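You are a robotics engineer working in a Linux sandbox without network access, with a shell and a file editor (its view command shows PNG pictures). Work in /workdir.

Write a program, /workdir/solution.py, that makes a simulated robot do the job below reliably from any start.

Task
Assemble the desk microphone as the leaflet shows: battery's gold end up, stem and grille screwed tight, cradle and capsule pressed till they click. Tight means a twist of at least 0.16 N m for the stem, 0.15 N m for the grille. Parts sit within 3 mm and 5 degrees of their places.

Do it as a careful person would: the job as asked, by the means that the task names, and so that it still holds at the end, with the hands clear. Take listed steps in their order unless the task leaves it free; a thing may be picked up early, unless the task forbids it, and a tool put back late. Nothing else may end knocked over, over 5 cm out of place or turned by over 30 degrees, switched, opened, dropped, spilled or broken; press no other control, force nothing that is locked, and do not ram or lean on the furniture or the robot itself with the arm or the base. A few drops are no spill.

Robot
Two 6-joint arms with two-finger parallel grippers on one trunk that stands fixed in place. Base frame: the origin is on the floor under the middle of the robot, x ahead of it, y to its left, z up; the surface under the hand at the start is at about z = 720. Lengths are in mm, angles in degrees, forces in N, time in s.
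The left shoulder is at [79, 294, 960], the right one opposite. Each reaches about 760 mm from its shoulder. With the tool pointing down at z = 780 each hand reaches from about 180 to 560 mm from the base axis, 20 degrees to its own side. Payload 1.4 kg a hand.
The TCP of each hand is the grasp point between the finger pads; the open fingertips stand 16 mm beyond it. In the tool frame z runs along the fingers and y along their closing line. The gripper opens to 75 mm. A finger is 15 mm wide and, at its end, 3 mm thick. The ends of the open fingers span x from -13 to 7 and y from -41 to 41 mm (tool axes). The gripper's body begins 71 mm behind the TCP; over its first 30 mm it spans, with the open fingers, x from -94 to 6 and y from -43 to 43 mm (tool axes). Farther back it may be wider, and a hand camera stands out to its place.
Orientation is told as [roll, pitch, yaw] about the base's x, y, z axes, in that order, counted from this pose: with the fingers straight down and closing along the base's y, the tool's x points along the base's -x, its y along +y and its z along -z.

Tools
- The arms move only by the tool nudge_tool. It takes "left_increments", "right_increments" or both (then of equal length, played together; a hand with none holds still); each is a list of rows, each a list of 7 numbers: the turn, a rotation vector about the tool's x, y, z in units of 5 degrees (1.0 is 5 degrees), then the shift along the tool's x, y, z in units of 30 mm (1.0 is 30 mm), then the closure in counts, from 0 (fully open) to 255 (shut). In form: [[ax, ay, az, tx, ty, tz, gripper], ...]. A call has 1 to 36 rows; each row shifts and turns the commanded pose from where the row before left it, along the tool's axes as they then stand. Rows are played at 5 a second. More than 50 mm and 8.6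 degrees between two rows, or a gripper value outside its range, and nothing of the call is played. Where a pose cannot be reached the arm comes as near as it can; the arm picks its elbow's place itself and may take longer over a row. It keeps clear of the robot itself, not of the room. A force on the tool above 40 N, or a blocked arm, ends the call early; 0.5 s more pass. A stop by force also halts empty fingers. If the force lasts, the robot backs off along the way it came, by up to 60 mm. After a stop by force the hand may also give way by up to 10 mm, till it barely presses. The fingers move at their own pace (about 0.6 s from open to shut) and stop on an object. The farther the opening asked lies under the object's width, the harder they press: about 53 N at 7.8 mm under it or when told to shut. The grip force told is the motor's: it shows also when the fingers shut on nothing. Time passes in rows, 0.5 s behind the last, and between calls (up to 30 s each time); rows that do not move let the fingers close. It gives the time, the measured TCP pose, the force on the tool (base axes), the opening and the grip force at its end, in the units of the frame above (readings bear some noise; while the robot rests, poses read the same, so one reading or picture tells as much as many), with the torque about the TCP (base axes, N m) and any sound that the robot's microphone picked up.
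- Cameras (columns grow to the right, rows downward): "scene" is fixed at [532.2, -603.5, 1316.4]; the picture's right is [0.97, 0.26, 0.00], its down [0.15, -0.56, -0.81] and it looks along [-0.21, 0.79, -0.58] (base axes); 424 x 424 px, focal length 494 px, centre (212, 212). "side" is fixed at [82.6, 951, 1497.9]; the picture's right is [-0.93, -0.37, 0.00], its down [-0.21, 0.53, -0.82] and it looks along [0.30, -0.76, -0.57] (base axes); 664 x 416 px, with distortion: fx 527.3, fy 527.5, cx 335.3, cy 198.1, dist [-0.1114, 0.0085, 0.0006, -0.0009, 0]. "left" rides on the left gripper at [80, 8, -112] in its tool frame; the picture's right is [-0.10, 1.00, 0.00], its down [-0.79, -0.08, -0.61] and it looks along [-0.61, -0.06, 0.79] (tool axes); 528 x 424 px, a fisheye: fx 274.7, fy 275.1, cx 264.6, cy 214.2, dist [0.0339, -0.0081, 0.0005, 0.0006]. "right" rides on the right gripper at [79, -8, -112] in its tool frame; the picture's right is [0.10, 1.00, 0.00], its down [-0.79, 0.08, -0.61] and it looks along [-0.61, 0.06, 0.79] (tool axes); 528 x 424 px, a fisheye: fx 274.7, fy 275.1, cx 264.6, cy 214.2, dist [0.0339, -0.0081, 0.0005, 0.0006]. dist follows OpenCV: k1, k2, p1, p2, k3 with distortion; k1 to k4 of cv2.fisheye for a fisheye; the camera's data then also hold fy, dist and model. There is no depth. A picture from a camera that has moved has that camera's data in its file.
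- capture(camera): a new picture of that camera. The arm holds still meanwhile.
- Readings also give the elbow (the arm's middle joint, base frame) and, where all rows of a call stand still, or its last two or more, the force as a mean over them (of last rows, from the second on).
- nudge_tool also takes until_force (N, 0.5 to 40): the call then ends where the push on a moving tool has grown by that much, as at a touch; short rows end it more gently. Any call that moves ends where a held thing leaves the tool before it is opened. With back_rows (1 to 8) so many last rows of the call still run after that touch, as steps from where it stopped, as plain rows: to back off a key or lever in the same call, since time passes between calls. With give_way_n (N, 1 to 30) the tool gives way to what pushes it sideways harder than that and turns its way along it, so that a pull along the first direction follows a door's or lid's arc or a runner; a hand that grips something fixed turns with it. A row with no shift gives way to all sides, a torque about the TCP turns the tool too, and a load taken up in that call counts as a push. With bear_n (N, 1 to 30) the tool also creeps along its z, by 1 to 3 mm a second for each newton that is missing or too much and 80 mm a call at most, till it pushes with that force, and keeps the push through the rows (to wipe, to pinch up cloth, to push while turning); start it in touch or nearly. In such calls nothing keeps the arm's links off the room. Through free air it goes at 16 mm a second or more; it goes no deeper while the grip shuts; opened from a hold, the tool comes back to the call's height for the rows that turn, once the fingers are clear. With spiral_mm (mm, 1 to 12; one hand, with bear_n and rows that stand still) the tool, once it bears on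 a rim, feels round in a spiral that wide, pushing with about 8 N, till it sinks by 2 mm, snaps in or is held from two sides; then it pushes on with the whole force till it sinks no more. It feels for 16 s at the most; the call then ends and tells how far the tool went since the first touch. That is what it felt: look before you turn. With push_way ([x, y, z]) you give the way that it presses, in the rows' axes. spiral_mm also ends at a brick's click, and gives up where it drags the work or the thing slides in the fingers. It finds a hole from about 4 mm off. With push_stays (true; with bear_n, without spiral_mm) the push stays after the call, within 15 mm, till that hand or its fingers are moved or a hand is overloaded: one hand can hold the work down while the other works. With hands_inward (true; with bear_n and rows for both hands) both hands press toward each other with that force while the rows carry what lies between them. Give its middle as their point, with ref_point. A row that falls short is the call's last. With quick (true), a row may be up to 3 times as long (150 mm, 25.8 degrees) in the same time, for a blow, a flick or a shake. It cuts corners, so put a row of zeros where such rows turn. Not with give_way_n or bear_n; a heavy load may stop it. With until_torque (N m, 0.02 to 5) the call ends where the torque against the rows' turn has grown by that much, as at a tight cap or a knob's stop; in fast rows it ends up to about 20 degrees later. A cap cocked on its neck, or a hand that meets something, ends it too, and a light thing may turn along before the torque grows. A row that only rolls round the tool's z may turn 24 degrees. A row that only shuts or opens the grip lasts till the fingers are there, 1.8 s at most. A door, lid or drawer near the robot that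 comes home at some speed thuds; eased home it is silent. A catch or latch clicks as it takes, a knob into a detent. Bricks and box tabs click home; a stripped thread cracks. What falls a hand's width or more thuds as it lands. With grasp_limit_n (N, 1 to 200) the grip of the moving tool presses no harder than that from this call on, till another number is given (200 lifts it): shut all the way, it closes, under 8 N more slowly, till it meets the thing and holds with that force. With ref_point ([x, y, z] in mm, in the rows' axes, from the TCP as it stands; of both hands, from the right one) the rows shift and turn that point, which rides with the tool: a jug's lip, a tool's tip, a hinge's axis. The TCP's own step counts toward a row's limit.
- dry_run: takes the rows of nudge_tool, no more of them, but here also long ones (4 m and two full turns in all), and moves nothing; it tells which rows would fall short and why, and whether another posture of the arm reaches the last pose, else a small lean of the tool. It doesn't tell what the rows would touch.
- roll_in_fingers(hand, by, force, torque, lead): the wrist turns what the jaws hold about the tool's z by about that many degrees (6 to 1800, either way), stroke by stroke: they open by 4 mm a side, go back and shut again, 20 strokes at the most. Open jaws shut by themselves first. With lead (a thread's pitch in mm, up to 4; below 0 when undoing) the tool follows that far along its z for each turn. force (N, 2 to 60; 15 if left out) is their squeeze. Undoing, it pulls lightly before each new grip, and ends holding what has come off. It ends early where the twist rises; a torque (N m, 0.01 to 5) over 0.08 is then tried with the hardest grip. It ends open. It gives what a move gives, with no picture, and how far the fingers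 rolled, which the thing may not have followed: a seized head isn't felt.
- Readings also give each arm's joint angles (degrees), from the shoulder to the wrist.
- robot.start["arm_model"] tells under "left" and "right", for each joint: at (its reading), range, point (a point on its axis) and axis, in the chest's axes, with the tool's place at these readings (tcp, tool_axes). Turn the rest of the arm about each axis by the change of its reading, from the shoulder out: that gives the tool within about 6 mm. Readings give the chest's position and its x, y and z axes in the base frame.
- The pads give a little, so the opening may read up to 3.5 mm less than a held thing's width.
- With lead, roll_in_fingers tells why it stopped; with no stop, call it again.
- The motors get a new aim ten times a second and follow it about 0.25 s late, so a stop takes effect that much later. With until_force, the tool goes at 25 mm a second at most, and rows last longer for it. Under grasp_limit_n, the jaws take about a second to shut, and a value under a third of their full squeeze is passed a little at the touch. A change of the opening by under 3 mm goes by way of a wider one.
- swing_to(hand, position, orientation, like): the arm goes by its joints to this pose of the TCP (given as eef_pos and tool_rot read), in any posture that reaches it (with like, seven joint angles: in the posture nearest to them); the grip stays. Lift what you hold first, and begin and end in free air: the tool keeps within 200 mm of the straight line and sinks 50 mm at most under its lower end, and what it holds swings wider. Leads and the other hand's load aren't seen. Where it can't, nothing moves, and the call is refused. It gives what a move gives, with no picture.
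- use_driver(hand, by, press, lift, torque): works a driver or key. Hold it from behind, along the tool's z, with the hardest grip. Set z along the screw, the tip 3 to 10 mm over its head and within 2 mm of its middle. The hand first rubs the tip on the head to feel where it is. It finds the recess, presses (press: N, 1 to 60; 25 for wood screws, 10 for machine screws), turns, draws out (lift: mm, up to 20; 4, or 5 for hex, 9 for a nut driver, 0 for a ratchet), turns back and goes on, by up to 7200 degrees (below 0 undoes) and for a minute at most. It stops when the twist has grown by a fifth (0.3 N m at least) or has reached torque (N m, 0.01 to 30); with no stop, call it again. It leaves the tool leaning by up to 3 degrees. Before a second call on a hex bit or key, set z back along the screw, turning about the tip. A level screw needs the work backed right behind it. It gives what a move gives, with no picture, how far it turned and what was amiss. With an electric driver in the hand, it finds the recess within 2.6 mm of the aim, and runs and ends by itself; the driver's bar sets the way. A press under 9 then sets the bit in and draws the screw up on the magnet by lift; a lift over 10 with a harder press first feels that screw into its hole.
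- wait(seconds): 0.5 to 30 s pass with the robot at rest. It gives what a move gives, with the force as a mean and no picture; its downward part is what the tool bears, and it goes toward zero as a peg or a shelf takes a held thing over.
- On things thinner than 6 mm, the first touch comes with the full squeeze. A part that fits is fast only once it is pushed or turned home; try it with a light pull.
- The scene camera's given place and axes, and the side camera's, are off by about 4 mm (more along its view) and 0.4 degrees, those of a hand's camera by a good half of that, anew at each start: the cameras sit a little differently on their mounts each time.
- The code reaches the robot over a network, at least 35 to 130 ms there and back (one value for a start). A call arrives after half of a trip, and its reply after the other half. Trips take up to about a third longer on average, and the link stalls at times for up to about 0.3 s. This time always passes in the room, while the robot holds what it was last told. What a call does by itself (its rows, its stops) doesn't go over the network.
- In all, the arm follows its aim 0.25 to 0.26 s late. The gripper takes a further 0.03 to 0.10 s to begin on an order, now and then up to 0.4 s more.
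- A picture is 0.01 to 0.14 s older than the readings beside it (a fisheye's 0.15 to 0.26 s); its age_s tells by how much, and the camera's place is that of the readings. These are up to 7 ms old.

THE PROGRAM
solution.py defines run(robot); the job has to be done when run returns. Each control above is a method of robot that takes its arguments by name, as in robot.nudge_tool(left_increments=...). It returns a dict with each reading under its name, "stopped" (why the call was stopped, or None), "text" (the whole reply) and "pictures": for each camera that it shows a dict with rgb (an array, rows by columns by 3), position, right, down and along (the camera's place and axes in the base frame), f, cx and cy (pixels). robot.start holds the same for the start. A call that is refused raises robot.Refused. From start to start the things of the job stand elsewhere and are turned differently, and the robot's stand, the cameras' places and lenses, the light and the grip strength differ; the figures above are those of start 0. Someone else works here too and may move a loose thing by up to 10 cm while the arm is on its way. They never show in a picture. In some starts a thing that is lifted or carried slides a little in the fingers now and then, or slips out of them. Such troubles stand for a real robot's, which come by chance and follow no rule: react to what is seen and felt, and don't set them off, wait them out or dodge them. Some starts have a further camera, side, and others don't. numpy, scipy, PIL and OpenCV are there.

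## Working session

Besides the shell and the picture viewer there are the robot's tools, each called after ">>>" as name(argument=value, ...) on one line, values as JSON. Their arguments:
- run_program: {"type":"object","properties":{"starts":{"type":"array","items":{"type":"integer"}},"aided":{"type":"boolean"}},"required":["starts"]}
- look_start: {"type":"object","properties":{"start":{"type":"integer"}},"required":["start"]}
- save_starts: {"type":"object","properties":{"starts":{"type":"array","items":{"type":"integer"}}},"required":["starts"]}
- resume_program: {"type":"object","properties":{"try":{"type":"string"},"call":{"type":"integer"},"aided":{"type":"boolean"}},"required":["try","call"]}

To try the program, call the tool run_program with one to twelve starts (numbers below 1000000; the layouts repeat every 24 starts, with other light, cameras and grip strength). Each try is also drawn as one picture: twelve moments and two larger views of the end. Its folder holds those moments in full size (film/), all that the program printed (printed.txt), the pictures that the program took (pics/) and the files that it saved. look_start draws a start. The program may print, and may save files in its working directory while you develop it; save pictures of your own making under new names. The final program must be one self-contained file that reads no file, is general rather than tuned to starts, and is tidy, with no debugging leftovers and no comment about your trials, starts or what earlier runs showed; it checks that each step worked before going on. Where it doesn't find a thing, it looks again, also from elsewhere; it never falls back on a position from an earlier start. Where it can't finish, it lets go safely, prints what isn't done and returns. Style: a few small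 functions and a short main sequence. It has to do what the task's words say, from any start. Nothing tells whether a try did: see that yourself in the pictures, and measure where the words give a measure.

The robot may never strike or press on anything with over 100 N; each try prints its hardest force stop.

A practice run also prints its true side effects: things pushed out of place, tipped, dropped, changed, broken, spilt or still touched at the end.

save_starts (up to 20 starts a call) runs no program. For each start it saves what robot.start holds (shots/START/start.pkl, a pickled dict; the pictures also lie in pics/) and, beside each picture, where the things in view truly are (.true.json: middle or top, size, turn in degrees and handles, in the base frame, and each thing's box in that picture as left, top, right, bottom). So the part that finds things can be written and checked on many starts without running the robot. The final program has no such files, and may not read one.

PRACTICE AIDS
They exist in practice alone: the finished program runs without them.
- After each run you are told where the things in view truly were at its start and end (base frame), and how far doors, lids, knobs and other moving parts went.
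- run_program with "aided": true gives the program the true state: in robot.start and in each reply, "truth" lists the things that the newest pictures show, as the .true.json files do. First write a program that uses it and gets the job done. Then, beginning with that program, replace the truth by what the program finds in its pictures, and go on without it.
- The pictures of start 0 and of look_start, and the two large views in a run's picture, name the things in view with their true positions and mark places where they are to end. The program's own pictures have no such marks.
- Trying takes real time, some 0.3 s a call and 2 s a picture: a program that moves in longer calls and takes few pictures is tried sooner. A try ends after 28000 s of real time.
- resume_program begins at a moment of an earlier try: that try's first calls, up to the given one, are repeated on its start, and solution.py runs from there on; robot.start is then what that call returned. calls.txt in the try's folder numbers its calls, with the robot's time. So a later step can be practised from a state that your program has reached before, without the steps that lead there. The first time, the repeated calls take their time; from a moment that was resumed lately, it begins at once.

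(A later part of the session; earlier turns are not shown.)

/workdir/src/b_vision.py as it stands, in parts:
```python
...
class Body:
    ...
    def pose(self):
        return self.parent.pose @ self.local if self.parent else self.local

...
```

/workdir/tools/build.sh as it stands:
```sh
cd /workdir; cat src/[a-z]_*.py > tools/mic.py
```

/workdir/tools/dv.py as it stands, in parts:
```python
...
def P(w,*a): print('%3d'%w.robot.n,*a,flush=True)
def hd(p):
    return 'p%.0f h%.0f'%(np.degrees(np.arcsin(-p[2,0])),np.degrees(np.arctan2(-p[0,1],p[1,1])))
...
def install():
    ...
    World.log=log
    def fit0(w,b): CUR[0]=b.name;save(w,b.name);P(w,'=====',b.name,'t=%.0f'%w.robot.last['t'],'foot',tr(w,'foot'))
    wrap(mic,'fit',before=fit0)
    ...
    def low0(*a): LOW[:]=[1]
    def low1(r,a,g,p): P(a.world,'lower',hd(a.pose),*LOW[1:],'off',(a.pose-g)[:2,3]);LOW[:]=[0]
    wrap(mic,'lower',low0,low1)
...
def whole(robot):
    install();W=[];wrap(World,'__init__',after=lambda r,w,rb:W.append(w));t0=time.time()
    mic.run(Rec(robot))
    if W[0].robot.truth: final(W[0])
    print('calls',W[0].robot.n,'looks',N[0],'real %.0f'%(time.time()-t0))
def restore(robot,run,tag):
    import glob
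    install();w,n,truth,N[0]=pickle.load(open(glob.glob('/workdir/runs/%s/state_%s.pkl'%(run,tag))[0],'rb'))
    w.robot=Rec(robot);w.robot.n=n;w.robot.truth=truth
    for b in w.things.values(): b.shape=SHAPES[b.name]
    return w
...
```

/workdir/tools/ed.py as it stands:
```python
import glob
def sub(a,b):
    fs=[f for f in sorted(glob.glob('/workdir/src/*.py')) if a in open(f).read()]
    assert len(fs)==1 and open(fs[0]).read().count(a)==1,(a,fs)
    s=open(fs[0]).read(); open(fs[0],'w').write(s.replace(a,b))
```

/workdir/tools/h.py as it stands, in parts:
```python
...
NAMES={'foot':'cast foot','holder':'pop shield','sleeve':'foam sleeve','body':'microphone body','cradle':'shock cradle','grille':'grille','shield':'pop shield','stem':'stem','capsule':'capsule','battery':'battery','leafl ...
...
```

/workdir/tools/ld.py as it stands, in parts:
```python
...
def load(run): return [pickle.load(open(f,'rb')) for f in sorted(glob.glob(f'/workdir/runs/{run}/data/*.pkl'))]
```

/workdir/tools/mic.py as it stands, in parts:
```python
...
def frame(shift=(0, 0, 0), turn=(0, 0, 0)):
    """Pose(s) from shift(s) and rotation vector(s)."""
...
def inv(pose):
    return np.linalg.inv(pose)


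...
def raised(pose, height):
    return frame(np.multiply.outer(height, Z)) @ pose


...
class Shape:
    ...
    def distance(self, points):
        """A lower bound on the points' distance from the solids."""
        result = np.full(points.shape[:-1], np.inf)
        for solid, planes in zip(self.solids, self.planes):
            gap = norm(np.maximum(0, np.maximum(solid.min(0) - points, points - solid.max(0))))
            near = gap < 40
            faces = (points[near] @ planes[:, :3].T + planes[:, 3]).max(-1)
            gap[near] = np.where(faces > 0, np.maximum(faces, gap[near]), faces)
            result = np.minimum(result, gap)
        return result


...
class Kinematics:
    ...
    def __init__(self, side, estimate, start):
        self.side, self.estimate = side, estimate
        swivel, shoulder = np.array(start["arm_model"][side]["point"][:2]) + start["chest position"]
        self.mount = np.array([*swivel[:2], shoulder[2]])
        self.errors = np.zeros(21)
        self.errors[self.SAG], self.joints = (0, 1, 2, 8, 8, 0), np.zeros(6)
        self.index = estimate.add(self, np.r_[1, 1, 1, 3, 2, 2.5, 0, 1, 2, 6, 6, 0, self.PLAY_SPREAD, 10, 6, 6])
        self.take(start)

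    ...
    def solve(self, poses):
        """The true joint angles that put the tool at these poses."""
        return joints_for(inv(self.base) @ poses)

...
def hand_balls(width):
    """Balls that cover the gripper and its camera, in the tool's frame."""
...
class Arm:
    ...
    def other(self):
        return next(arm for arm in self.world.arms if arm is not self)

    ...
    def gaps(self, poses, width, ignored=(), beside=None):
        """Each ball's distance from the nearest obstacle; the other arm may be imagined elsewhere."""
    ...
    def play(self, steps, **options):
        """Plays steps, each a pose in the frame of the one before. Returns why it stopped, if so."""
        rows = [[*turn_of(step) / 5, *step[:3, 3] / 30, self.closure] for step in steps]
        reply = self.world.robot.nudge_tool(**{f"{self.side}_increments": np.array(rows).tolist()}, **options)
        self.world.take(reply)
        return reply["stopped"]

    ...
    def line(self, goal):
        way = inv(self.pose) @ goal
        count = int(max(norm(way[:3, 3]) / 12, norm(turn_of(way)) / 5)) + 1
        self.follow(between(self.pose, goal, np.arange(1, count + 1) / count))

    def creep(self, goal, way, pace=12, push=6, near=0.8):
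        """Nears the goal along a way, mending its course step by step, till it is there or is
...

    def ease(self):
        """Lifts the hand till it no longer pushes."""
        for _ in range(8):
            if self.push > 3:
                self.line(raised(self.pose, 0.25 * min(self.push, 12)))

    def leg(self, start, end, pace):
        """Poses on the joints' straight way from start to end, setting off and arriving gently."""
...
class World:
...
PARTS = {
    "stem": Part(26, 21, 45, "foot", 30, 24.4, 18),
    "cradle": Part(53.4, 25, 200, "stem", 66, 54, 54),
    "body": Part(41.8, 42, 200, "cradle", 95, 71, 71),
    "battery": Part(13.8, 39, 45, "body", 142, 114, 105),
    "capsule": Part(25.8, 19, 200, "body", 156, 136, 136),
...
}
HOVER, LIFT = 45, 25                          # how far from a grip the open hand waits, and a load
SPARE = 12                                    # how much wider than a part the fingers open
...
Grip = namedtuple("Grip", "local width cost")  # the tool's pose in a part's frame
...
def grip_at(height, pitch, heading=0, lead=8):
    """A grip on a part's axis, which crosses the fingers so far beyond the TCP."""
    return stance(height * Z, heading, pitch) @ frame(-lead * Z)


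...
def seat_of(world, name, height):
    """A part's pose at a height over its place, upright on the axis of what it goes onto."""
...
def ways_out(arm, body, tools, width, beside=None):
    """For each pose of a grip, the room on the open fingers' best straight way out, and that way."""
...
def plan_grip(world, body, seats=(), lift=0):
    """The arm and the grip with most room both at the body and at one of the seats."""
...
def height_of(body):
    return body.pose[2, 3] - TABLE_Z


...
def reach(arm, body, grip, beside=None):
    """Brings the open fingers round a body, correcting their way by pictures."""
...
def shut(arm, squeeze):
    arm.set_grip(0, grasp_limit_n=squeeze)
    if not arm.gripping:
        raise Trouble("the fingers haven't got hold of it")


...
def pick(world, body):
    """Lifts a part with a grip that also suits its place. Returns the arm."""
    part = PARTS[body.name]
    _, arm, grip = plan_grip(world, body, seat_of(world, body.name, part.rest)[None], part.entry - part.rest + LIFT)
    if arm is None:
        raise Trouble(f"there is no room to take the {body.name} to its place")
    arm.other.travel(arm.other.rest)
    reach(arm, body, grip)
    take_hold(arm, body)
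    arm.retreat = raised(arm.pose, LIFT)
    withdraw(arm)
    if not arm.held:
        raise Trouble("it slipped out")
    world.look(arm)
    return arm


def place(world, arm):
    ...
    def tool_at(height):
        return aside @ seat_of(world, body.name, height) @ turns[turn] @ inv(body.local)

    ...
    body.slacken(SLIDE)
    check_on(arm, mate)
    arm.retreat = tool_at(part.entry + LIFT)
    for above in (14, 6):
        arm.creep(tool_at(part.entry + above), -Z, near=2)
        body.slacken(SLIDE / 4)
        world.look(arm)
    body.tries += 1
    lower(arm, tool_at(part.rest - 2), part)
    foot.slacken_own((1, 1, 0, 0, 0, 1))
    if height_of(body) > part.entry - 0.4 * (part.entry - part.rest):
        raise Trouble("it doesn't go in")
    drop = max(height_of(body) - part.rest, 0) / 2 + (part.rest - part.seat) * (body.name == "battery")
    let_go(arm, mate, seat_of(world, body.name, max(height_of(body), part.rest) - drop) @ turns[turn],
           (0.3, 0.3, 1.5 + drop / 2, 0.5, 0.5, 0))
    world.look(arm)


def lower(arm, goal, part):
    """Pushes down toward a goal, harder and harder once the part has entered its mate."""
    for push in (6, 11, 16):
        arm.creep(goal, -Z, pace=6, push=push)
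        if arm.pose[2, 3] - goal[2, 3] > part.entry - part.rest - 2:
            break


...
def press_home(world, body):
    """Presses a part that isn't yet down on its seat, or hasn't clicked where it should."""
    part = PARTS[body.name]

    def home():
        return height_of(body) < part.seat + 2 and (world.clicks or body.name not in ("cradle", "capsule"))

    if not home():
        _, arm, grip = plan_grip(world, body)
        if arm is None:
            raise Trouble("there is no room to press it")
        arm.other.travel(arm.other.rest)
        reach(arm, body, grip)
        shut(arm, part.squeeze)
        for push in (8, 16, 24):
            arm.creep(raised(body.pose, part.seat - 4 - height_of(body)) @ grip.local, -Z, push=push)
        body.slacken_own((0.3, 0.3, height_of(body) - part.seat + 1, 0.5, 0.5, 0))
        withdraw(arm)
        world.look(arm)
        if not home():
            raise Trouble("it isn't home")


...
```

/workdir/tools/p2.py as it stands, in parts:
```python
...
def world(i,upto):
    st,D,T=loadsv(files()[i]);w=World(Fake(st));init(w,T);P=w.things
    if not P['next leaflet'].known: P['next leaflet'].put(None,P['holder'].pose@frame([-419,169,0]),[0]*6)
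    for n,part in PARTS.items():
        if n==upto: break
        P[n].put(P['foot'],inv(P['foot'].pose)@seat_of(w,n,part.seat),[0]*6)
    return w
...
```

```bash
cd /workdir; cut -c1-170 runs/032_start4/log.txt | tail -22; sed -n 72,90p runs/032_start23/calls.txt | cut -c1-250; python - <<'EOF'
import sys; sys.path.insert(0,'tools')
from h import *
for t in ('stem','screw_stem0','cradle','body'):
    w,n,T,_=pickle.load(open('runs/032_start23/state_%s.pkl'%t,'rb'))
    print(t)
    for a in w.arms: print('  ',a.kin.errors[:12],a.kin.errors[18:],a.camera.local[:3,3])
    print('  ',{k[:4]:(b.pose[:2,3]-T[NAMES[k]]['centre'][:2]).round() for k,b in w.things.items() if b.known and NAMES[k] in T})
EOF
```

```text
  4 plan 0.93 right p0 h130 z29 w26
stem: the right arm has no clear way
  5 plan 0.93 right p0 h130 z29 w26
stem: the right arm has no clear way
  6 plan 0.93 right p0 h130 z29 w26
stem: the right arm has no clear way
  7 plan 0.93 right p0 h130 z29 w26
stem: the right arm has no clear way
  8 plan 0.93 right p0 h130 z29 w26
stem: the right arm has no clear way
Stopped: the stem can't be fitted
Not done: stem, cradle, body, battery, capsule, sleeve, grille, shield
END stem true [133.4 -40.1] z0 tilt0 yaw-70 | est [134.8 -34.3] z0.0 tilt0
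END cradle true [-36.6 172.9] z0 tilt0 yaw-48 | est [-44.  172.5] z0.0 tilt0
END body true [ -52.6 -202.1] z0 tilt0 yaw81 | est [ -45.2 -204.5] z0.0 tilt0
END battery true [98.4 11.9] z0 tilt0 yaw108 | est [97.5 16.4] z0.0 tilt0
END capsule true [  32.4 -220.1] z0 tilt0 yaw-17 | est [  41.  -219.7] z0.0 tilt0
END sleeve true [ 118.4 -253.1] z0 tilt0 yaw2 | est [ 128.8 -249.7] z0.0 tilt0
END grille true [ 118.4 -105.1] z0 tilt0 yaw-2 | est [ 122.1 -100.8] z0.0 tilt0
END shield true [120.5 161.7] z4 tilt0 yaw-90 | est [113.3 167. ] z4.0 tilt0
END grille-body 277 stem-foot 319
calls 11 looks 2 real 33
72 88.9 s nudge_tool
73 89.7 s nudge_tool
74 91.0 s nudge_tool
75 97.8 s nudge_tool
76 98.5 s nudge_tool
77 99.2 s nudge_tool
78 100.0 s nudge_tool
79 100.8 s nudge_tool
80 101.5 s nudge_tool
81 102.2 s nudge_tool
82 103.0 s nudge_tool
83 103.7 s nudge_tool
84 104.7 s nudge_tool
85 109.8 s nudge_tool
86 109.9 s capture
87 111.5 s nudge_tool
88 118.0 s nudge_tool
89 118.9 s nudge_tool
90 119.6 s nudge_tool
stem
   [0.1 0.  0.  2.4 0.8 0.5 0.  1.  2.  8.  8.  0. ] [3.3 0.9 2. ] [  81.2    8.6 -114.3]
   [-0.2  0.   0.1  2.2  1.8 -0.1  0.   1.   2.1  8.   8.   0. ] [ 1.4 -1.1  1.4] [  75.9   -6.9 -112.7]
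   {'foot': array([-9.,  2.]), 'hold': array([-8.,  2.]), 'leaf': array([-6.,  6.]), 'body': array([-8.,  3.]), 'crad': array([-8.,  3.]), 'gril': array([-10.,   1.]), 'slee': array([-10.,   2.]), 'caps': array([-9.,  1.]), 'batt': array([-11.,   2.]), 'stem': array([-10.,   3.]), 'shie': array([-8.,  2.])}
screw_stem0
   [-0.   0.1  0.2  1.9  0.7  0.3  0.   1.8  2.3  9.5  8.1  0. ] [-18.3   5.    5.8] [  79.7    8.2 -113.5]
   [ 0.1 -0.5  0.4  2.3  1.9 -0.6  0.   0.8  2.4  8.   8.   0. ] [-18.8  -2.6  -0.3] [  76.    -6.9 -112.8]
   {'foot': array([-31.,   3.]), 'hold': array([-30.,   2.]), 'leaf': array([-28.,   6.]), 'body': array([-30.,   3.]), 'crad': array([-29.,   4.]), 'gril': array([-33.,   0.]), 'slee': array([-32.,   2.]), 'caps': array([-31.,   1.]), 'batt': array([-34.,   2.]), 'stem': array([-32.,   2.]), 'shie': array([-29.,   2.]), 'next': array([-25.,  -2.])}
cradle
   [ 0.4 -0.1  0.6  1.7  0.9  0.2  0.   1.9  2.6  9.4  8.2  0. ] [-26.7  12.7   5.5] [  79.8    8.2 -113.6]
   [-1.1 -0.3 -0.9  3.4  1.3  0.8  0.   1.7  0.8  8.   9.5  0. ] [-29.6  10.7  -6.4] [  74.9   -6.4 -112.4]
   {'foot': array([-38.,  13.]), 'hold': array([-37.,  13.]), 'leaf': array([-34.,  18.]), 'body': array([-37.,  13.]), 'crad': array([-37.,  14.]), 'gril': array([-39.,  12.]), 'slee': array([-38.,  12.]), 'caps': array([-38.,  12.]), 'batt': array([-39.,  13.]), 'stem': array([-39.,  12.]), 'shie': array([-37.,  13.]), 'next': array([-36.,   9.])}
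body
   [ 0.1 -0.5 -0.2  2.7  0.8  0.6  0.   1.8  3.   9.7  8.2  0. ] [-28.6  12.1  -0.3] [  80.3    8.2 -114.1]
   [-1.2 -0.3 -0.8  3.4  1.3  0.9  0.   1.7  0.8  8.1  9.3  0. ] [-32.9   9.6  -6.2] [  74.9   -6.4 -112.5]
   {'foot': array([-41.,  11.]), 'hold': array([-40.,  11.]), 'leaf': array([-37.,  17.]), 'body': array([-40.,  11.]), 'crad': array([-42.,  10.]), 'gril': array([-42.,  10.]), 'slee': array([-42.,  11.]), 'caps': array([-41.,  10.]), 'batt': array([-42.,  11.]), 'stem': array([-42.,  11.]), 'shie': array([-40.,  11.]), 'next': array([-39.,   8.])}
```

```bash
cd /workdir; cat > solution.py <<'EOF'
import sys; sys.path.insert(0,'/workdir/tools')
from dv import *
def run(robot):
    w=restore(robot,'032_start23','screw_stem0');b=w.things['stem'];a=w.arms[1]
    out=sys.stdout;sys.stdout=open('log.txt','w')
    reach(a,b,Grip(inv(b.pose)@frame(b.pose[:3,3])@grip_at(23,10,115),26,0));shut(a,30);sys.stdout=out
    def st(t): l=w.robot.last;print(t,a.kin.read[:3,3],np.array(l['right_force']),np.array(l['right_torque'])*100)
    st('start')
    for F in(4,14):
        a.play([np.eye(4)]*25,bear_n=F,push_way=(-a.pose[2,:3]).tolist());st('bear');print(w.robot.last['text'][-300:] if F==4 else '')
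        a.play([np.eye(4)]*5);st('still')
        for k in range(7): a.line(raised(a.pose,4));st('up4')
        for k in range(3): a.line(raised(a.pose,-4));st('down4')
EOF
cat > tools/t19.py <<'EOF'
import sys; sys.path.insert(0,'/workdir/tools')
from h import *
w,n,T,_=pickle.load(open('runs/032_start4/state_stem.pkl','rb'));b=w.things['stem']
_,arm,grip=plan_grip(w,b,seat_of(w,'stem',24.4)[None],30)
g=b.pose@grip.local;way=ways_out(arm,b,g[None],26)[1][0];goal=frame(45*way)@g
print(way,arm.kin.solve(arm.pose),arm.kin.solve(goal),arm.pose[:3,3],arm.other.pose[:3,3],arm.gaps(np.array([arm.pose,goal]),38).min(1),{k:t.pose[:2,3] for k,t in w.things.items() if t.known})
ps=arm.leg(arm.pose,goal,22);G=arm.gaps(ps,38);print(G.min(1),G.argmin(1),len(hand_balls(38)))
EOF
python tools/t19.py; head -5 runs/032_start4/log.txt
```

```text
[ 0. -0.  1.] [ 42.5  13.   -2.6 -11.9  -0.1 -40.5] [ 34.6  61.1 -34.8 -26.2  -0.   95.4] [261.8 -75.3 992.2] [308.7 128.5 958.8] [161.8  18.1] {'foot': array([354.6, -29.1]), 'holder': array([447.1,  96.4]), 'leaflet': array([620.5, -33.3]), 'body': array([ 314.6, -223.3]), 'cradle': array([315.8, 153.7]), 'grille': array([ 481.9, -119.6]), 'sleeve': array([ 488.6, -268.5]), 'capsule': array([ 400.7, -238.5]), 'battery': array([457.3,  -2.4]), 'stem': array([494.6, -53.1]), 'shield': array([447.1,  96.4]), 'next leaflet': array([608.1, 410.5])}
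[161.8 161.8 161.8 161.8 161.8  57.2  55.2  53.   50.5  47.8  44.9  41.8  38.6  35.3  32.   28.7  25.5  22.5  19.6  17.1  15.   13.3  12.2  11.7  11.9  12.8  14.3  16.5  19.4  22.8  26.8  31.2  34.   33.   32.4  32.5
  33.   34.   30.2  26.8  23.6  20.7  18.   15.4  13.1  10.9   9.    7.2   5.7   4.3   3.1   2.1   1.3   0.7   0.2  18.1  18.1] [ 31  31  31  31  31 120 120 120 120 120 120 120 120 120 120 120 120 120 120 120 120 120 120 120 120 120 120 120 120 120 120 120 123 123 123 123 123 123 120 120 120 120 120 120 120 120 120 120 120 120 120 120 120 120
 120  24  24] 112
  0  look1 l - miss: 
  0  look2 r - miss: 
  0 ===== stem t=0 foot [352. -30.   0. -29.   0.]
  0 plan 0.93 right p0 h130 z29 w26
stem: the right arm has no clear way
```

>>> resume_program(try="runs/032_start23", call=61, aided=true)

```text
start 23: the program ran to its end; ended at 122 s after 37 calls; force stops 0; side effects: mic stem is still touched; picture: runs/033_start23/film.png
truly, at the start (base frame, mm): cast foot middle [367.0, 3.0, 735.0], turned 83.0 degrees; microphone body middle [319.0, 124.0, 755.0], turned -130.0 degrees; battery middle [298.0, -140.0, 745.0], turned -166.0 degrees; foam sleeve middle [250.0, -46.0, 736.0], turned 147.0 degrees; pop shield middle [400.0, 141.0, 812.0], turned -90.0 degrees; stem middle [253.0, -109.0, 744.0], turned -69.0 degrees; shock cradle middle [342.0, 223.0, 740.0], turned -11.0 degrees; capsule middle [478.0, 34.0, 736.0], turned 166.0 degrees; grille middle [370.0, -128.0, 743.0], turned 128.0 degrees; link plug middle [410.0, 315.0, 740.0], turned -90.0 degrees; leaflet middle [572.0, -52.0, 867.0], turned -91.0 degrees; camera bracket middle [300.0, 377.0, 725.0], turned -94.0 degrees; lock pin middle [414.0, 380.0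, 727.0], turned -90.0 degrees; lock pin middle [414.0, 435.0, 727.0], turned -90.0 degrees; thumb nut middle [261.0, 510.0, 733.0], turned -90.0 degrees
truly, at the end (base frame, mm): cast foot middle [367.0, 3.0, 735.0], turned 83.0 degrees; microphone body middle [319.0, 124.0, 755.0], turned -130.0 degrees; battery middle [298.0, -140.0, 745.0], turned -166.0 degrees; foam sleeve middle [250.0, -46.0, 736.0], turned 147.0 degrees; pop shield middle [400.0, 141.0, 812.0], turned -90.0 degrees; stem middle [356.0, 5.0, 768.0], turned -13.0 degrees; shock cradle middle [342.0, 223.0, 740.0], turned -11.0 degrees; capsule middle [478.0, 34.0, 736.0], turned 166.0 degrees; grille middle [370.0, -128.0, 743.0], turned 128.0 degrees; leaflet middle [572.0, -52.0, 867.0], turned -91.0 degrees; camera bracket middle [300.0, 377.0, 725.0], turned -94.0 degrees; thumb nut middle [261.0, 510.0, 733.0], turned -90.0 degrees; lock pin middle [414.0, 380.0, 727.0], turned -90.0 degrees; link plug middle [410.0, 315.0, 740.0], turned -90.0 degrees; lock pin middle [414.0, 435.0, 727.0], turned -90.0 degrees; leaflet middle [569.0, 560.0, 867.0], turned -90.0 degrees
start [352.2  17.1 780.2] [0.9 0.6 0.6] [-1.  3.  1.]
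bear [352.2  17.1 779.3] [-1.3 -2.6  7.2] [ 0. 12.  2.]
: 25.0
right_grip_force: 26.4
right_joint angles: [49.5, 43.0, 0.0, 91.5, 37.9, 81.9, -65.4]
right_elbow: [190.0, -148.1, 1152.8]
right joints allow a turn about the tool's z of: [190.0, -50.0]
chest position: [-0.2, -0.0, 959.8]
chest axes: [[1.0, 0.0, 0.0001], [0.0, 1.0, 0.0], [-0.0001, 0.0, 1.0]]
still [352.2  17.1 779.3] [-1.  -0.9  6.9] [-8.  6. -1.]
up4 [352.5  16.9 779.6] [-0.6  0.7  6.3] [-3.  3. -4.]
up4 [352.5  16.6 780. ] [3.4 4.2 2.5] [-16.  12.  -4.]
up4 [352.1  16.6 779.8] [-3.5 -3.5  2. ] [-5.  1.  0.]
up4 [352.1  16.9 780.5] [-0.2 -0.7 -0.1] [-1.  3. -3.]
up4 [351.9  16.7 780.4] [-2.7 -3.6 -2. ] [ 4. -6. -4.]
up4 [351.3  16.4 780.8] [-1.1 -2.3 -2.1] [ 4. -2. -1.]
up4 [350.7  15.4 787.7] [ 0.3  0.1 -1.2] [ 3. -4.  5.]
down4 [350.2  15.5 787.4] [ 0.8 -1.2  1.1] [-4. -1.  5.]
down4 [350.9  16.4 785.2] [0.2 0.5 0.3] [ 2.  2. -3.]
down4 [351.4  17.1 782.1] [2.1 1.3 1.3] [-2.  4.  4.]
bear [352.3  16.8 777.6] [-4.8 -4.9 15.4] [ 8. 12.  3.]

still [352.3  16.8 777.6] [-3.9 -5.1 15.5] [-1. 17.  5.]
up4 [352.   17.2 778. ] [-3.1 -4.2 13.5] [ 1. 14.  2.]
up4 [352.4  16.9 778.4] [-1.6 -1.6 12. ] [-5. 16. -1.]
up4 [353.1  16.3 778.3] [-6.1 -5.4 11. ] [ 7. -4. -9.]
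up4 [352.7  16.6 779. ] [-1.7 -1.1  7.1] [ 5. -2. -8.]
up4 [352.3  17.  779.2] [-1.  -1.9  6.5] [ 5.  5. -7.]
up4 [352.3  17.2 779.5] [-1.5 -2.8  4.5] [ 3. -5. -4.]
up4 [352.5  17.  779.8] [-0.1 -1.1  2.8] [ 3. -2. -3.]
down4 [352.6  16.5 779.2] [-0.5 -1.   4.7] [ 6.  3. -4.]
down4 [353.   16.2 778.8] [-1.4 -1.1  8.4] [-2.  1. -5.]
down4 [351.8  17.6 778.6] [0.9 0.4 9.1] [-3.  7. -1.]
```

```bash
cd /workdir; python - <<'EOF'
import sys; sys.path.insert(0,'tools')
from ed import sub
sub("self.PLAY_SPREAD, 10, 6, 6]","self.PLAY_SPREAD, 3, 3, 6]")
sub("near = gap < 40","near = gap < 75")
sub('''        for _ in range(8):
            if self.push > 3:
                self.line(raised(self.pose, 0.25 * min(self.push, 12)))
''','''        for _ in range(4):
            if self.push > 3:
                self.line(raised(self.pose, 1.3 * min(self.push, 16)))
''')
sub('''    def ease(self):''','''    def press(self, goal, push, done=lambda: False):
        """Goes down over a goal in short steps, till it is past it or is pushed up with so many newtons."""
        for _ in range(40):
            left = self.pose[2, 3] - goal[2, 3]
            if left < 0 or self.push > push or done():
                break
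            self.line(raised(goal, left - 4 - np.clip(0.4 * self.push, 0, 4)))

    def ease(self):''')
sub('''    lower(arm, tool_at(part.rest - 2), part)
''','''    lower(arm, tool_at)
''')
sub('''def lower(arm, goal, part):
    """Pushes down toward a goal, harder and harder once the part has entered its mate."""
    for push in (6, 11, 16):
        arm.creep(goal, -Z, pace=6, push=push)
        if arm.pose[2, 3] - goal[2, 3] > part.entry - part.rest - 2:
            break
''','''def is_home(body, height):
    """Whether a part is down at a height, and has clicked if it should."""
    return height_of(body) < height and (body.name not in CLICKING or body.clicks < body.estimate.clicks)


def lower(arm, tool_at):
    """Lowers the held part, and pushes it harder once it has entered its mate."""
    body, part = arm.held, PARTS[arm.held.name]
    goal = tool_at(part.rest - 5 * (body.name != "battery"))
    arm.press(goal, 6)
    if height_of(body) < part.entry - 3:
        arm.press(goal, 16, lambda: is_home(arm.world, body, part.rest + 1))
''')
sub('''def is_home(body, height):''','''def is_home(world, body, height):''')
sub("body.clicks < body.estimate.clicks)","world.clicks > 0)")
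sub('''    def home():
        return height_of(body) < part.seat + 2 and (world.clicks or body.name not in ("cradle", "capsule"))

    if not home():''','''    if not is_home(world, body, part.seat + 2):''')
sub('''    part = PARTS[body.name]

    if not is_home''','''    part = PARTS[body.name]
    if not is_home''')
sub('''        for push in (8, 16, 24):
            arm.creep(raised(body.pose, part.seat - 4 - height_of(body)) @ grip.local, -Z, push=push)
''','''        arm.press(raised(body.pose, part.seat - 6 - height_of(body)) @ grip.local, 20)
''')
sub("        if not home():","        if not is_home(world, body, part.seat + 2):")
sub("HOVER, LIFT = 45, 25 ",'CLICKING = "cradle", "capsule"\nHOVER, LIFT = 45, 25 ')
s=open('tools/dv.py').read()
s=s.replace("w.robot.last['t']","w.robot.last.get('t',0)").replace("""def low1(r,a,g,p): P(a.world,'lower',hd(a.pose),*LOW[1:],'off',(a.pose-g)[:2,3])""","""def low1(r,a,g): P(a.world,'lower',hd(a.pose),*LOW[1:],'off',(a.pose-g(0))[:2,3])""")
open('tools/dv.py','w').write(s)
EOF
sh tools/build.sh; cat > solution.py <<'EOF'
import sys; sys.path.insert(0,'/workdir/tools')
import dv
def run(robot): dv.whole(robot)
EOF
```

```text
(no output)
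```

>>> run_program(starts=[23,4], aided=true)

```text
start 23: the program ran to its end; ended at 623 s after 361 calls; force stops 1, the hardest at 40 N; side effects: mic body is still touched; picture: runs/034_start23/film.png
truly, at the start (base frame, mm): cast foot middle [367.0, 3.0, 735.0], turned 83.0 degrees; microphone body middle [319.0, 124.0, 755.0], turned -130.0 degrees; battery middle [298.0, -140.0, 745.0], turned -166.0 degrees; foam sleeve middle [250.0, -46.0, 736.0], turned 147.0 degrees; pop shield middle [400.0, 141.0, 812.0], turned -90.0 degrees; stem middle [253.0, -109.0, 744.0], turned -69.0 degrees; shock cradle middle [342.0, 223.0, 740.0], turned -11.0 degrees; capsule middle [478.0, 34.0, 736.0], turned 166.0 degrees; grille middle [370.0, -128.0, 743.0], turned 128.0 degrees; link plug middle [410.0, 315.0, 740.0], turned -90.0 degrees; leaflet middle [572.0, -52.0, 867.0], turned -91.0 degrees; camera bracket middle [300.0, 377.0, 725.0], turned -94.0 degrees; lock pin middle [414.0, 380.0, 727.0], turned -90.0 degrees; lock pin middle [414.0, 435.0, 727.0], turned -90.0 degrees; thumb nut middle [261.0, 510.0, 733.0], turned -90.0 degrees
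truly, at the end (base frame, mm): cast foot middle [367.0, 2.0, 735.0], turned 83.0 degrees; microphone body middle [240.0, 400.0, 937.0], turned -172.0 degrees; battery middle [241.0, 400.0, 961.0], turned 178.0 degrees; foam sleeve middle [250.0, -46.0, 736.0], turned 147.0 degrees; pop shield middle [402.0, 148.0, 812.0], turned -90.0 degrees; stem middle [356.0, 4.0, 762.0], turned -132.0 degrees; shock cradle middle [356.0, 4.0, 795.0], turned -103.0 degrees; capsule middle [357.0, 2.0, 807.0], turned 56.0 degrees; grille middle [370.0, -128.0, 743.0], turned 128.0 degrees; camera bracket middle [300.0, 377.0, 725.0], turned -94.0 degrees; thumb nut middle [261.0, 510.0, 733.0], turned -90.0 degrees; lock pin middle [414.0, 380.0, 727.0], turned -90.0 degrees; lock pin middle [414.0, 435.0, 727.0], turned -90.0 degrees; link plug middle [410.0, 315.0, 740.0], turned -90.0 degrees; leaflet middle [569.0, 560.0, 867.0], turned -90.0 degrees; spacer plate middle [271.0, 750.0, 726.0], turned -87.0 degrees

start 4: the program ran to its end; ended at 857 s after 621 calls; force stops 0; side effects: none; picture: runs/034_start4/film.png
truly, at the start (base frame, mm): cast foot middle [352.0, -30.0, 735.0], turned -29.0 degrees; microphone body middle [305.0, -222.0, 755.0], turned 81.0 degrees; battery middle [456.0, -8.0, 745.0], turned 108.0 degrees; foam sleeve middle [476.0, -273.0, 736.0], turned 2.0 degrees; pop shield middle [450.0, 91.0, 812.0], turned -90.0 degrees; stem middle [491.0, -60.0, 744.0], turned -70.0 degrees; shock cradle middle [321.0, 153.0, 740.0], turned -48.0 degrees; capsule middle [390.0, -240.0, 736.0], turned -17.0 degrees; grille middle [476.0, -125.0, 743.0], turned -2.0 degrees; link plug middle [460.0, 265.0, 740.0], turned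 -90.0 degrees; camera bracket middle [350.0, 327.0, 725.0], turned -94.0 degrees; lock pin middle [464.0, 330.0, 727.0], turned -90.0 degrees; leaflet middle [619.0, -40.0, 867.0], turned -90.0 degrees; lock pin middle [464.0, 385.0, 727.0], turned -90.0 degrees; thumb nut middle [311.0, 460.0, 733.0], turned -90.0 degrees
truly, at the end (base frame, mm): cast foot middle [373.0, -18.0, 735.0], turned -38.0 degrees; microphone body middle [379.0, -9.0, 827.0], turned -58.0 degrees; battery middle [379.0, -9.0, 850.0], turned 83.0 degrees; foam sleeve middle [379.0, -9.0, 878.0], turned -164.0 degrees; pop shield middle [452.0, -12.0, 740.0], turned 9.0 degrees; stem middle [380.0, -9.0, 762.0], turned 153.0 degrees; shock cradle middle [380.0, -9.0, 795.0], turned -34.0 degrees; capsule middle [379.0, -9.0, 872.0], turned -165.0 degrees; grille middle [379.0, -9.0, 877.0], turned -75.0 degrees; thumb nut middle [311.0, 460.0, 733.0], turned -90.0 degrees; camera bracket middle [350.0, 327.0, 725.0], turned -94.0 degrees; lock pin middle [464.0, 385.0, 727.0], turned -90.0 degrees; lock pin middle [464.0, 330.0, 727.0], turned -90.0 degrees; link plug middle [460.0, 265.0, 740.0], turned -90.0 degrees; spacer plate middle [321.0, 700.0, 726.0], turned -87.0 degrees; leaflet middle [619.0, 510.0, 867.0], turned -90.0 degrees
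```

```bash
cd /workdir; cat > tools/lg.sh <<'EOF'
# usage: lg.sh rundir [from-part [to-part]]   (short log: no stroke looks)
cd /workdir; awk -v a="$2" -v b="$3" '/=====/{ if (a!="" && $0 ~ a) on=1; if (b!="" && $0 ~ b) on=0 } (a==""||on){print}' runs/$1/log.txt | sed 's/ miss: / /; s/  */ /g; s/\[ /[/g; s/ \]/]/g; s/\.\([] ]\)/\1/g; s/; the commanded pose is now the measured one//' | cut -c1-${W:-190}
EOF
sh tools/lg.sh 034_start23 cradle
```

```text
135 ===== cradle t=232 foot [367 2 0 83 0]
135 plan 0.97 left p0 h45 z33 w53
140 look24 l crad 0.71/0.68 true [342 223 0 -11 0] est [335.8 224.9 0]
144 look25 l crad 0.70/0.69 true [342 223 0 -11 0] est [335.8 225.1 0]
148 reached l p0 h45 [0.8 1.8 0.8] [-0.2 -0 0] push 0.2
149 held w52.2
152 look26 l crad 0.70/0.72 true [339 224 22 -11 0] est [332.7 226.3 22.6]
155 look27 l crad 0.67/0.63 true [2.4 5.6] z95 tilt0 yaw-103 | est [2.5 5.5] z94.2 tilt1
159 look28 l crad 0.66/0.65 true [-0.6 -0.4] z80 tilt2 yaw-103 | est [-0.5 -0.8] z81.0 tilt0
162 look29 l crad 0.66/0.65 true [-0.6 1.6] z72 tilt2 yaw-103 | est [-0.4 0] z72.2 tilt0
 [168] heard: snap
170 lower p-1 h-47 69.3/-1 65.6/0 64.8/2 64.9/3 57.0/2 53.3/2 53.0/4 52.6/8 off [0.7 -1.5]
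176 look30 l crad 0.57/0.60 true [0.4 0.6] z54 tilt0 yaw-103 | est [-0.2 -0] z54.7 tilt1
176 ===== body t=0 foot [367 2 0 83 0]
176 plan 0.96 right p0 h125 z50 w42
181 look31 r body 0.69/0.65 true [319 124 0 -130 0] est [312.1 125.2 0]
185 look32 r body 0.66/0.70 true [319 124 0 -130 0] est [312.1 125.4 0]
189 reached r p-0 h125 [0.3 0.1 -0.7] [-0.1 0 -0] push 0.4
190 held w40.2
193 look33 r body 0.63/0.67 true [318 124 19 -130 1] est [310.4 123.9 16]
195 look34 r body 0.68/0.71 true [-2.6 3.6] z125 tilt1 yaw144 | est [-2.5 3.2] z124.6 tilt1
200 look35 r body 0.72/0.74 true [0.4 0.6] z108 tilt1 yaw143 | est [0.7 0.5] z108.6 tilt0
202 look36 r body 0.68/0.67 true [-0.6 -1.4] z102 tilt0 yaw143 | est [-0.7 -1.5] z102.2 tilt0
215 lower p1 h38 101.4/-0 96.3/-2 94.0/-0 92.1/-2 86.6/-0 81.5/-2 77.2/-3 73.8/-2 70.5/-1 70.3/1 69.9/1 69.7/3 69.6/6 off [0.2 -0.4]
220 look37 r body 0.71/0.74 true [0.4 -0.4] z71 tilt0 yaw143 | est [0.2 -0] z70.6 tilt1
220 ===== battery t=0 foot [367 2 0 83 0]
220 plan 0.88 left p0 h10 z47 w14
225 look38 l batt 0.68/0.76 true [298 -140 0 -166 0] est [289.8 -138.6 0]
225 search holder known present 1.12 share 0.83 best 0.52 [188.6 -128.2] [400 141 4 -90 0]
228 look39 l batt 0.69/0.77 true [298 -140 0 -166 0] est [289.7 -138.5 0]
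233 reached l p-0 h10 [0.5 1.1 2.6] [-0.1 0.1 0] push 0.2
234 held w13.2
237 look40 l batt 0.75/0.92 true [298 -139 26 -166 0] est [291.1 -137.6 25.3]
239 look41 l batt 0.66/0.76 true [-3.6 -3.4] z175 tilt1 yaw137 | est [-3.6 -4.1] z174.5 tilt1
243 look42 l batt 0.68/0.76 true [-0.6 2.6] z154 tilt1 yaw137 | est [-0.7 2.4] z155.2 tilt1
247 look43 l batt 0.70/0.80 true [1.4 1.6] z148 tilt0 yaw137 | est [0.5 1.2] z148.6 tilt0
256 lower p1 h-47 146.3/-0 140.8/1 135.6/0 133.1/2 129.6/0 125.1/1 120.2/-0 116.6/-0 110.1/0 off [-0.4 0.8]
260 look44 l batt 0.37/0.17! miss:body true [0.4 0.6] z145 tilt2 yaw137 | est [0.3 -0.1] z105.0 tilt0
260 ===== capsule t=0 foot [367 2 0 83 0]
260 plan 0.85 left p-12 h-115 z27 w26
263 look45 l caps 0.21/0.05! miss:body true [478 34 0 166 0] est [469.1 34.9 0]
263 search capsule known present 0.42 share 1.00 best 0.00 [478 34 0 166 0]
capsule: the capsule isn't where it was
265 look46 l - miss:body,batt 
267 look47 l - miss:body,crad 
267 search capsule present 0.00 share 1.00 best 1.39 [471.1 35.7] [478 34 0 166 0]
267 plan 0.85 left p-12 h-115 z27 w26
270 look48 l caps 0.39/0.33 miss:hand,body,batt true [478 34 0 166 0] est [469.6 35.3 0]
270 search capsule known present 0.50 share 1.00 best 0.00 [478 34 0 166 0]
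capsule: the capsule isn't where it was
272 look49 l - miss:body,batt 
274 look50 l - miss:body,batt 
274 search capsule present 0.00 share 1.00 best 1.45 [469.3 36.7] [478 35 0 166 0]
274 plan 0.85 left p-12 h-115 z27 w26
 [276] stops so far: 1, the hardest at 40 N / stopped in row 36 (left hand): the force on the tool passed its limit at 40 N (the readings are from after the stop)
capsule: stopped in row 36 (left hand): the force on the tool passed its limit at 40 N (the readings are from after the stop)
276 plan 0.85 left p-12 h-115 z27 w26
 [277] stops so far: 1, the hardest at 40 N
 [278] stops so far: 1, the hardest at 40 N
279 look51 l caps 0.40/0.42 miss:body true [478 35 0 166 0] est [470.2 35.9 0]
279 search capsule known present 0.62 share 1.00 best 0.00 [478 35 0 166 0]
capsule: the capsule isn't where it was
 [280] stops so far: 1, the hardest at 40 N
 [281] stops so far: 1, the hardest at 40 N
282 look52 r - miss:body,batt 
282 search capsule present 0.00 share 1.00 best 1.54 [501.4 138.1] [509 137 0 158 0]
282 plan 0.17 left p51 h-45 z37 w26
 [283] stops so far: 1, the hardest at 40 N
 [284] stops so far: 1, the hardest at 40 N
 [285] stops so far: 1, the hardest at 40 N
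286 look53 l caps 0.29/0.10! miss:body,gril,shie true [497 117 0 128 0] est [501.3 138.4 0]
286 search capsule known present 0.48 share 1.00 best 1.37 [490.5 115] [497 117 0 128 0]
capsule: the capsule isn't where it was
286 plan 0.73 left p-25 h-120 z26 w26
 [287] stops so far: 1, the hardest at 40 N
 [288] stops so far: 1, the hardest at 40 N
289 look54 l caps 0.08/0.04! true [482 112 0 128 0] est [490.1 117.1 0]
289 search capsule known present 0.56 share 0.89 best 0.61 [509.5 -299.1] [482 112 0 128 0]
capsule: the capsule isn't where it was
 [290] stops so far: 1, the hardest at 40 N
 [291] stops so far: 1, the hardest at 40 N
292 look55 l - miss:body,batt 
 [293] stops so far: 1, the hardest at 40 N
 [294] stops so far: 1, the hardest at 40 N
295 look56 r - miss:body,stem 
295 search capsule present 0.00 share 1.00 best 1.56 [465.1 114.7] [472 113 0 129 0]
295 plan 0.87 left p0 h-115 z27 w26
 [296] stops so far: 1, the hardest at 40 N
 [297] stops so far: 1, the hardest at 40 N
 [298] stops so far: 1, the hardest at 40 N
299 look57 l caps 0.24/0.12! miss:shie true [473 113 0 128 0] est [464.5 114 0]
299 search capsule known present 0.58 share 1.00 best 0.00 [473 113 0 128 0]
capsule: the capsule isn't where it was
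 [300] stops so far: 1, the hardest at 40 N
301 look58 l - miss:body,shie 
 [302] stops so far: 1, the hardest at 40 N
 [303] stops so far: 1, the hardest at 40 N
304 look59 r - miss:body,stem 
304 search capsule present 0.00 share 1.00 best 1.52 [465.4 115.3] [472 113 0 128 0]
304 plan 0.72 right p32 h80 z26 w26
 [305] stops so far: 1, the hardest at 40 N
 [306] stops so far: 1, the hardest at 40 N
307 look60 r caps 0.79/0.87 miss:shie true [472 113 0 128 0] est [463.9 113.8 0]
307 search holder known present 1.05 share 1.00 best 0.80 [519.8 14.5] [393 141 4 -90 5]
 [308] stops so far: 1, the hardest at 40 N
 [309] stops so far: 1, the hardest at 40 N
 [310] stops so far: 1, the hardest at 40 N
311 look61 r caps 0.78/0.88 miss:shie true [472 113 0 128 0] est [464 113.7 0]
 [312] stops so far: 1, the hardest at 40 N
 [313] stops so far: 1, the hardest at 40 N
 [314] stops so far: 1, the hardest at 40 N
 [315] stops so far: 1, the hardest at 40 N
315 reached r p32 h80 [1.2 -0 -0.1] [0.1 0.4 -0] push 0.7
 [316] stops so far: 1, the hardest at 40 N
316 held w24.8
 [317] stops so far: 1, the hardest at 40 N
 [318] stops so far: 1, the hardest at 40 N
319 look62 r caps 0.83/0.95 miss:shie true [471 111 20 128 1] est [462.5 111.2 19.9]
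 [320] stops so far: 1, the hardest at 40 N
321 look63 r caps 0.89/0.97 miss:body,batt,shie true [-1.6 4.6] z179 tilt0 yaw56 | est [-1.7 4] z179.9 tilt0
 [322] stops so far: 1, the hardest at 40 N
 [323] stops so far: 1, the hardest at 40 N
 [324] stops so far: 1, the hardest at 40 N
 [325] stops so far: 1, the hardest at 40 N
326 look64 r caps 0.87/0.98 miss:body,shie true [0.4 1.6] z170 tilt0 yaw56 | est [-0.4 1.4] z170.7 tilt0
 [327] stops so far: 1, the hardest at 40 N
 [328] stops so far: 1, the hardest at 40 N
329 look65 r caps 0.88/0.88 miss:body,batt,shie true [0.4 -1.4] z161 tilt0 yaw56 | est [-0.5 -1.5] z161.1 tilt0
 [330] stops so far: 1, the hardest at 40 N
 [331] stops so far: 1, the hardest at 40 N
 [332] stops so far: 1, the hardest at 40 N
 [333] stops so far: 1, the hardest at 40 N
 [334] stops so far: 1, the hardest at 40 N
 [335] stops so far: 1, the hardest at 40 N
 [336] stops so far: 1, the hardest at 40 N
 [337] stops so far: 1, the hardest at 40 N
337 lower p31 h8 159.5/-1 156.9/1 151.8/4 146.4/-0 142.8/1 138.9/0 133.2/1 128.4/-0 off [-1.5 -0.2]
 [338] stops so far: 1, the hardest at 40 N
 [339] stops so far: 1, the hardest at 40 N
 [340] stops so far: 1, the hardest at 40 N
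341 look66 r caps 0.16/0.12! miss:body,shie true [1.4 -1.4] z71 tilt0 yaw56 | est [0.4 -0] z136.0 tilt0
341 plan 0.97 left p0 h38 z27 w26
 [342] stops so far: 1, the hardest at 40 N
 [343] stops so far: 1, the hardest at 40 N
 [344] stops so far: 1, the hardest at 40 N
345 look67 l caps 0.30/0.14! miss:body,shie true [1.4 -1.4] z71 tilt0 yaw56 | est [0.4 -0] z136.0 tilt0
 [346] stops so far: 1, the hardest at 40 N
 [347] stops so far: 1, the hardest at 40 N
 [348] stops so far: 1, the hardest at 40 N
 [349] stops so far: 1, the hardest at 40 N
 [350] stops so far: 1, the hardest at 40 N
351 look68 l caps 0.32/0.20! miss:shie true [1.4 -1.4] z71 tilt0 yaw56 | est [0.4 -0] z136.0 tilt0
352 look69 l caps 0.32/0.24! miss:shie true [1.4 -1.4] z71 tilt0 yaw56 | est [0.4 -0] z136.0 tilt0
 [353] stops so far: 1, the hardest at 40 N
capsule: the fingers don't get round the capsule
 [354] stops so far: 1, the hardest at 40 N
 [355] stops so far: 1, the hardest at 40 N
 [356] stops so far: 1, the hardest at 40 N
 [357] stops so far: 1, the hardest at 40 N
Stopped: the capsule can't be fitted
 [358] stops so far: 1, the hardest at 40 N
Not done: capsule, sleeve, grille, shield
END stem true [0.4 0.6] z18 tilt0 yaw-132 | est [-0.1 -0] z17.8 tilt0
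END cradle true [0.4 0.6] z54 tilt0 yaw-103 | est [-0.2 -0] z54.4 tilt0
END body true [-115.6 396.6] z181 tilt2 yaw-172 | est [0.1 -0.1] z70.5 tilt0
END battery true [-114.6 396.6] z216 tilt2 yaw178 | est [1.2 -0] z97.2 tilt1
END capsule true [1.4 -1.4] z71 tilt0 yaw56 | est [0.4 -0] z136.0 tilt0
END sleeve true [-105.6 -49.4] z0 tilt0 yaw147 | est [-106 -49.4] z0.0 tilt0
END grille true [14.4 -131.4] z0 tilt0 yaw128 | est [13.7 -131.6] z0.0 tilt0
END shield true [-11.2 151.7] z2 tilt5 yaw-90 | est [-13.3 144.5] z4.1 tilt0
END grille-body 300 stem-foot 145
calls 359 looks 69 real 773
```

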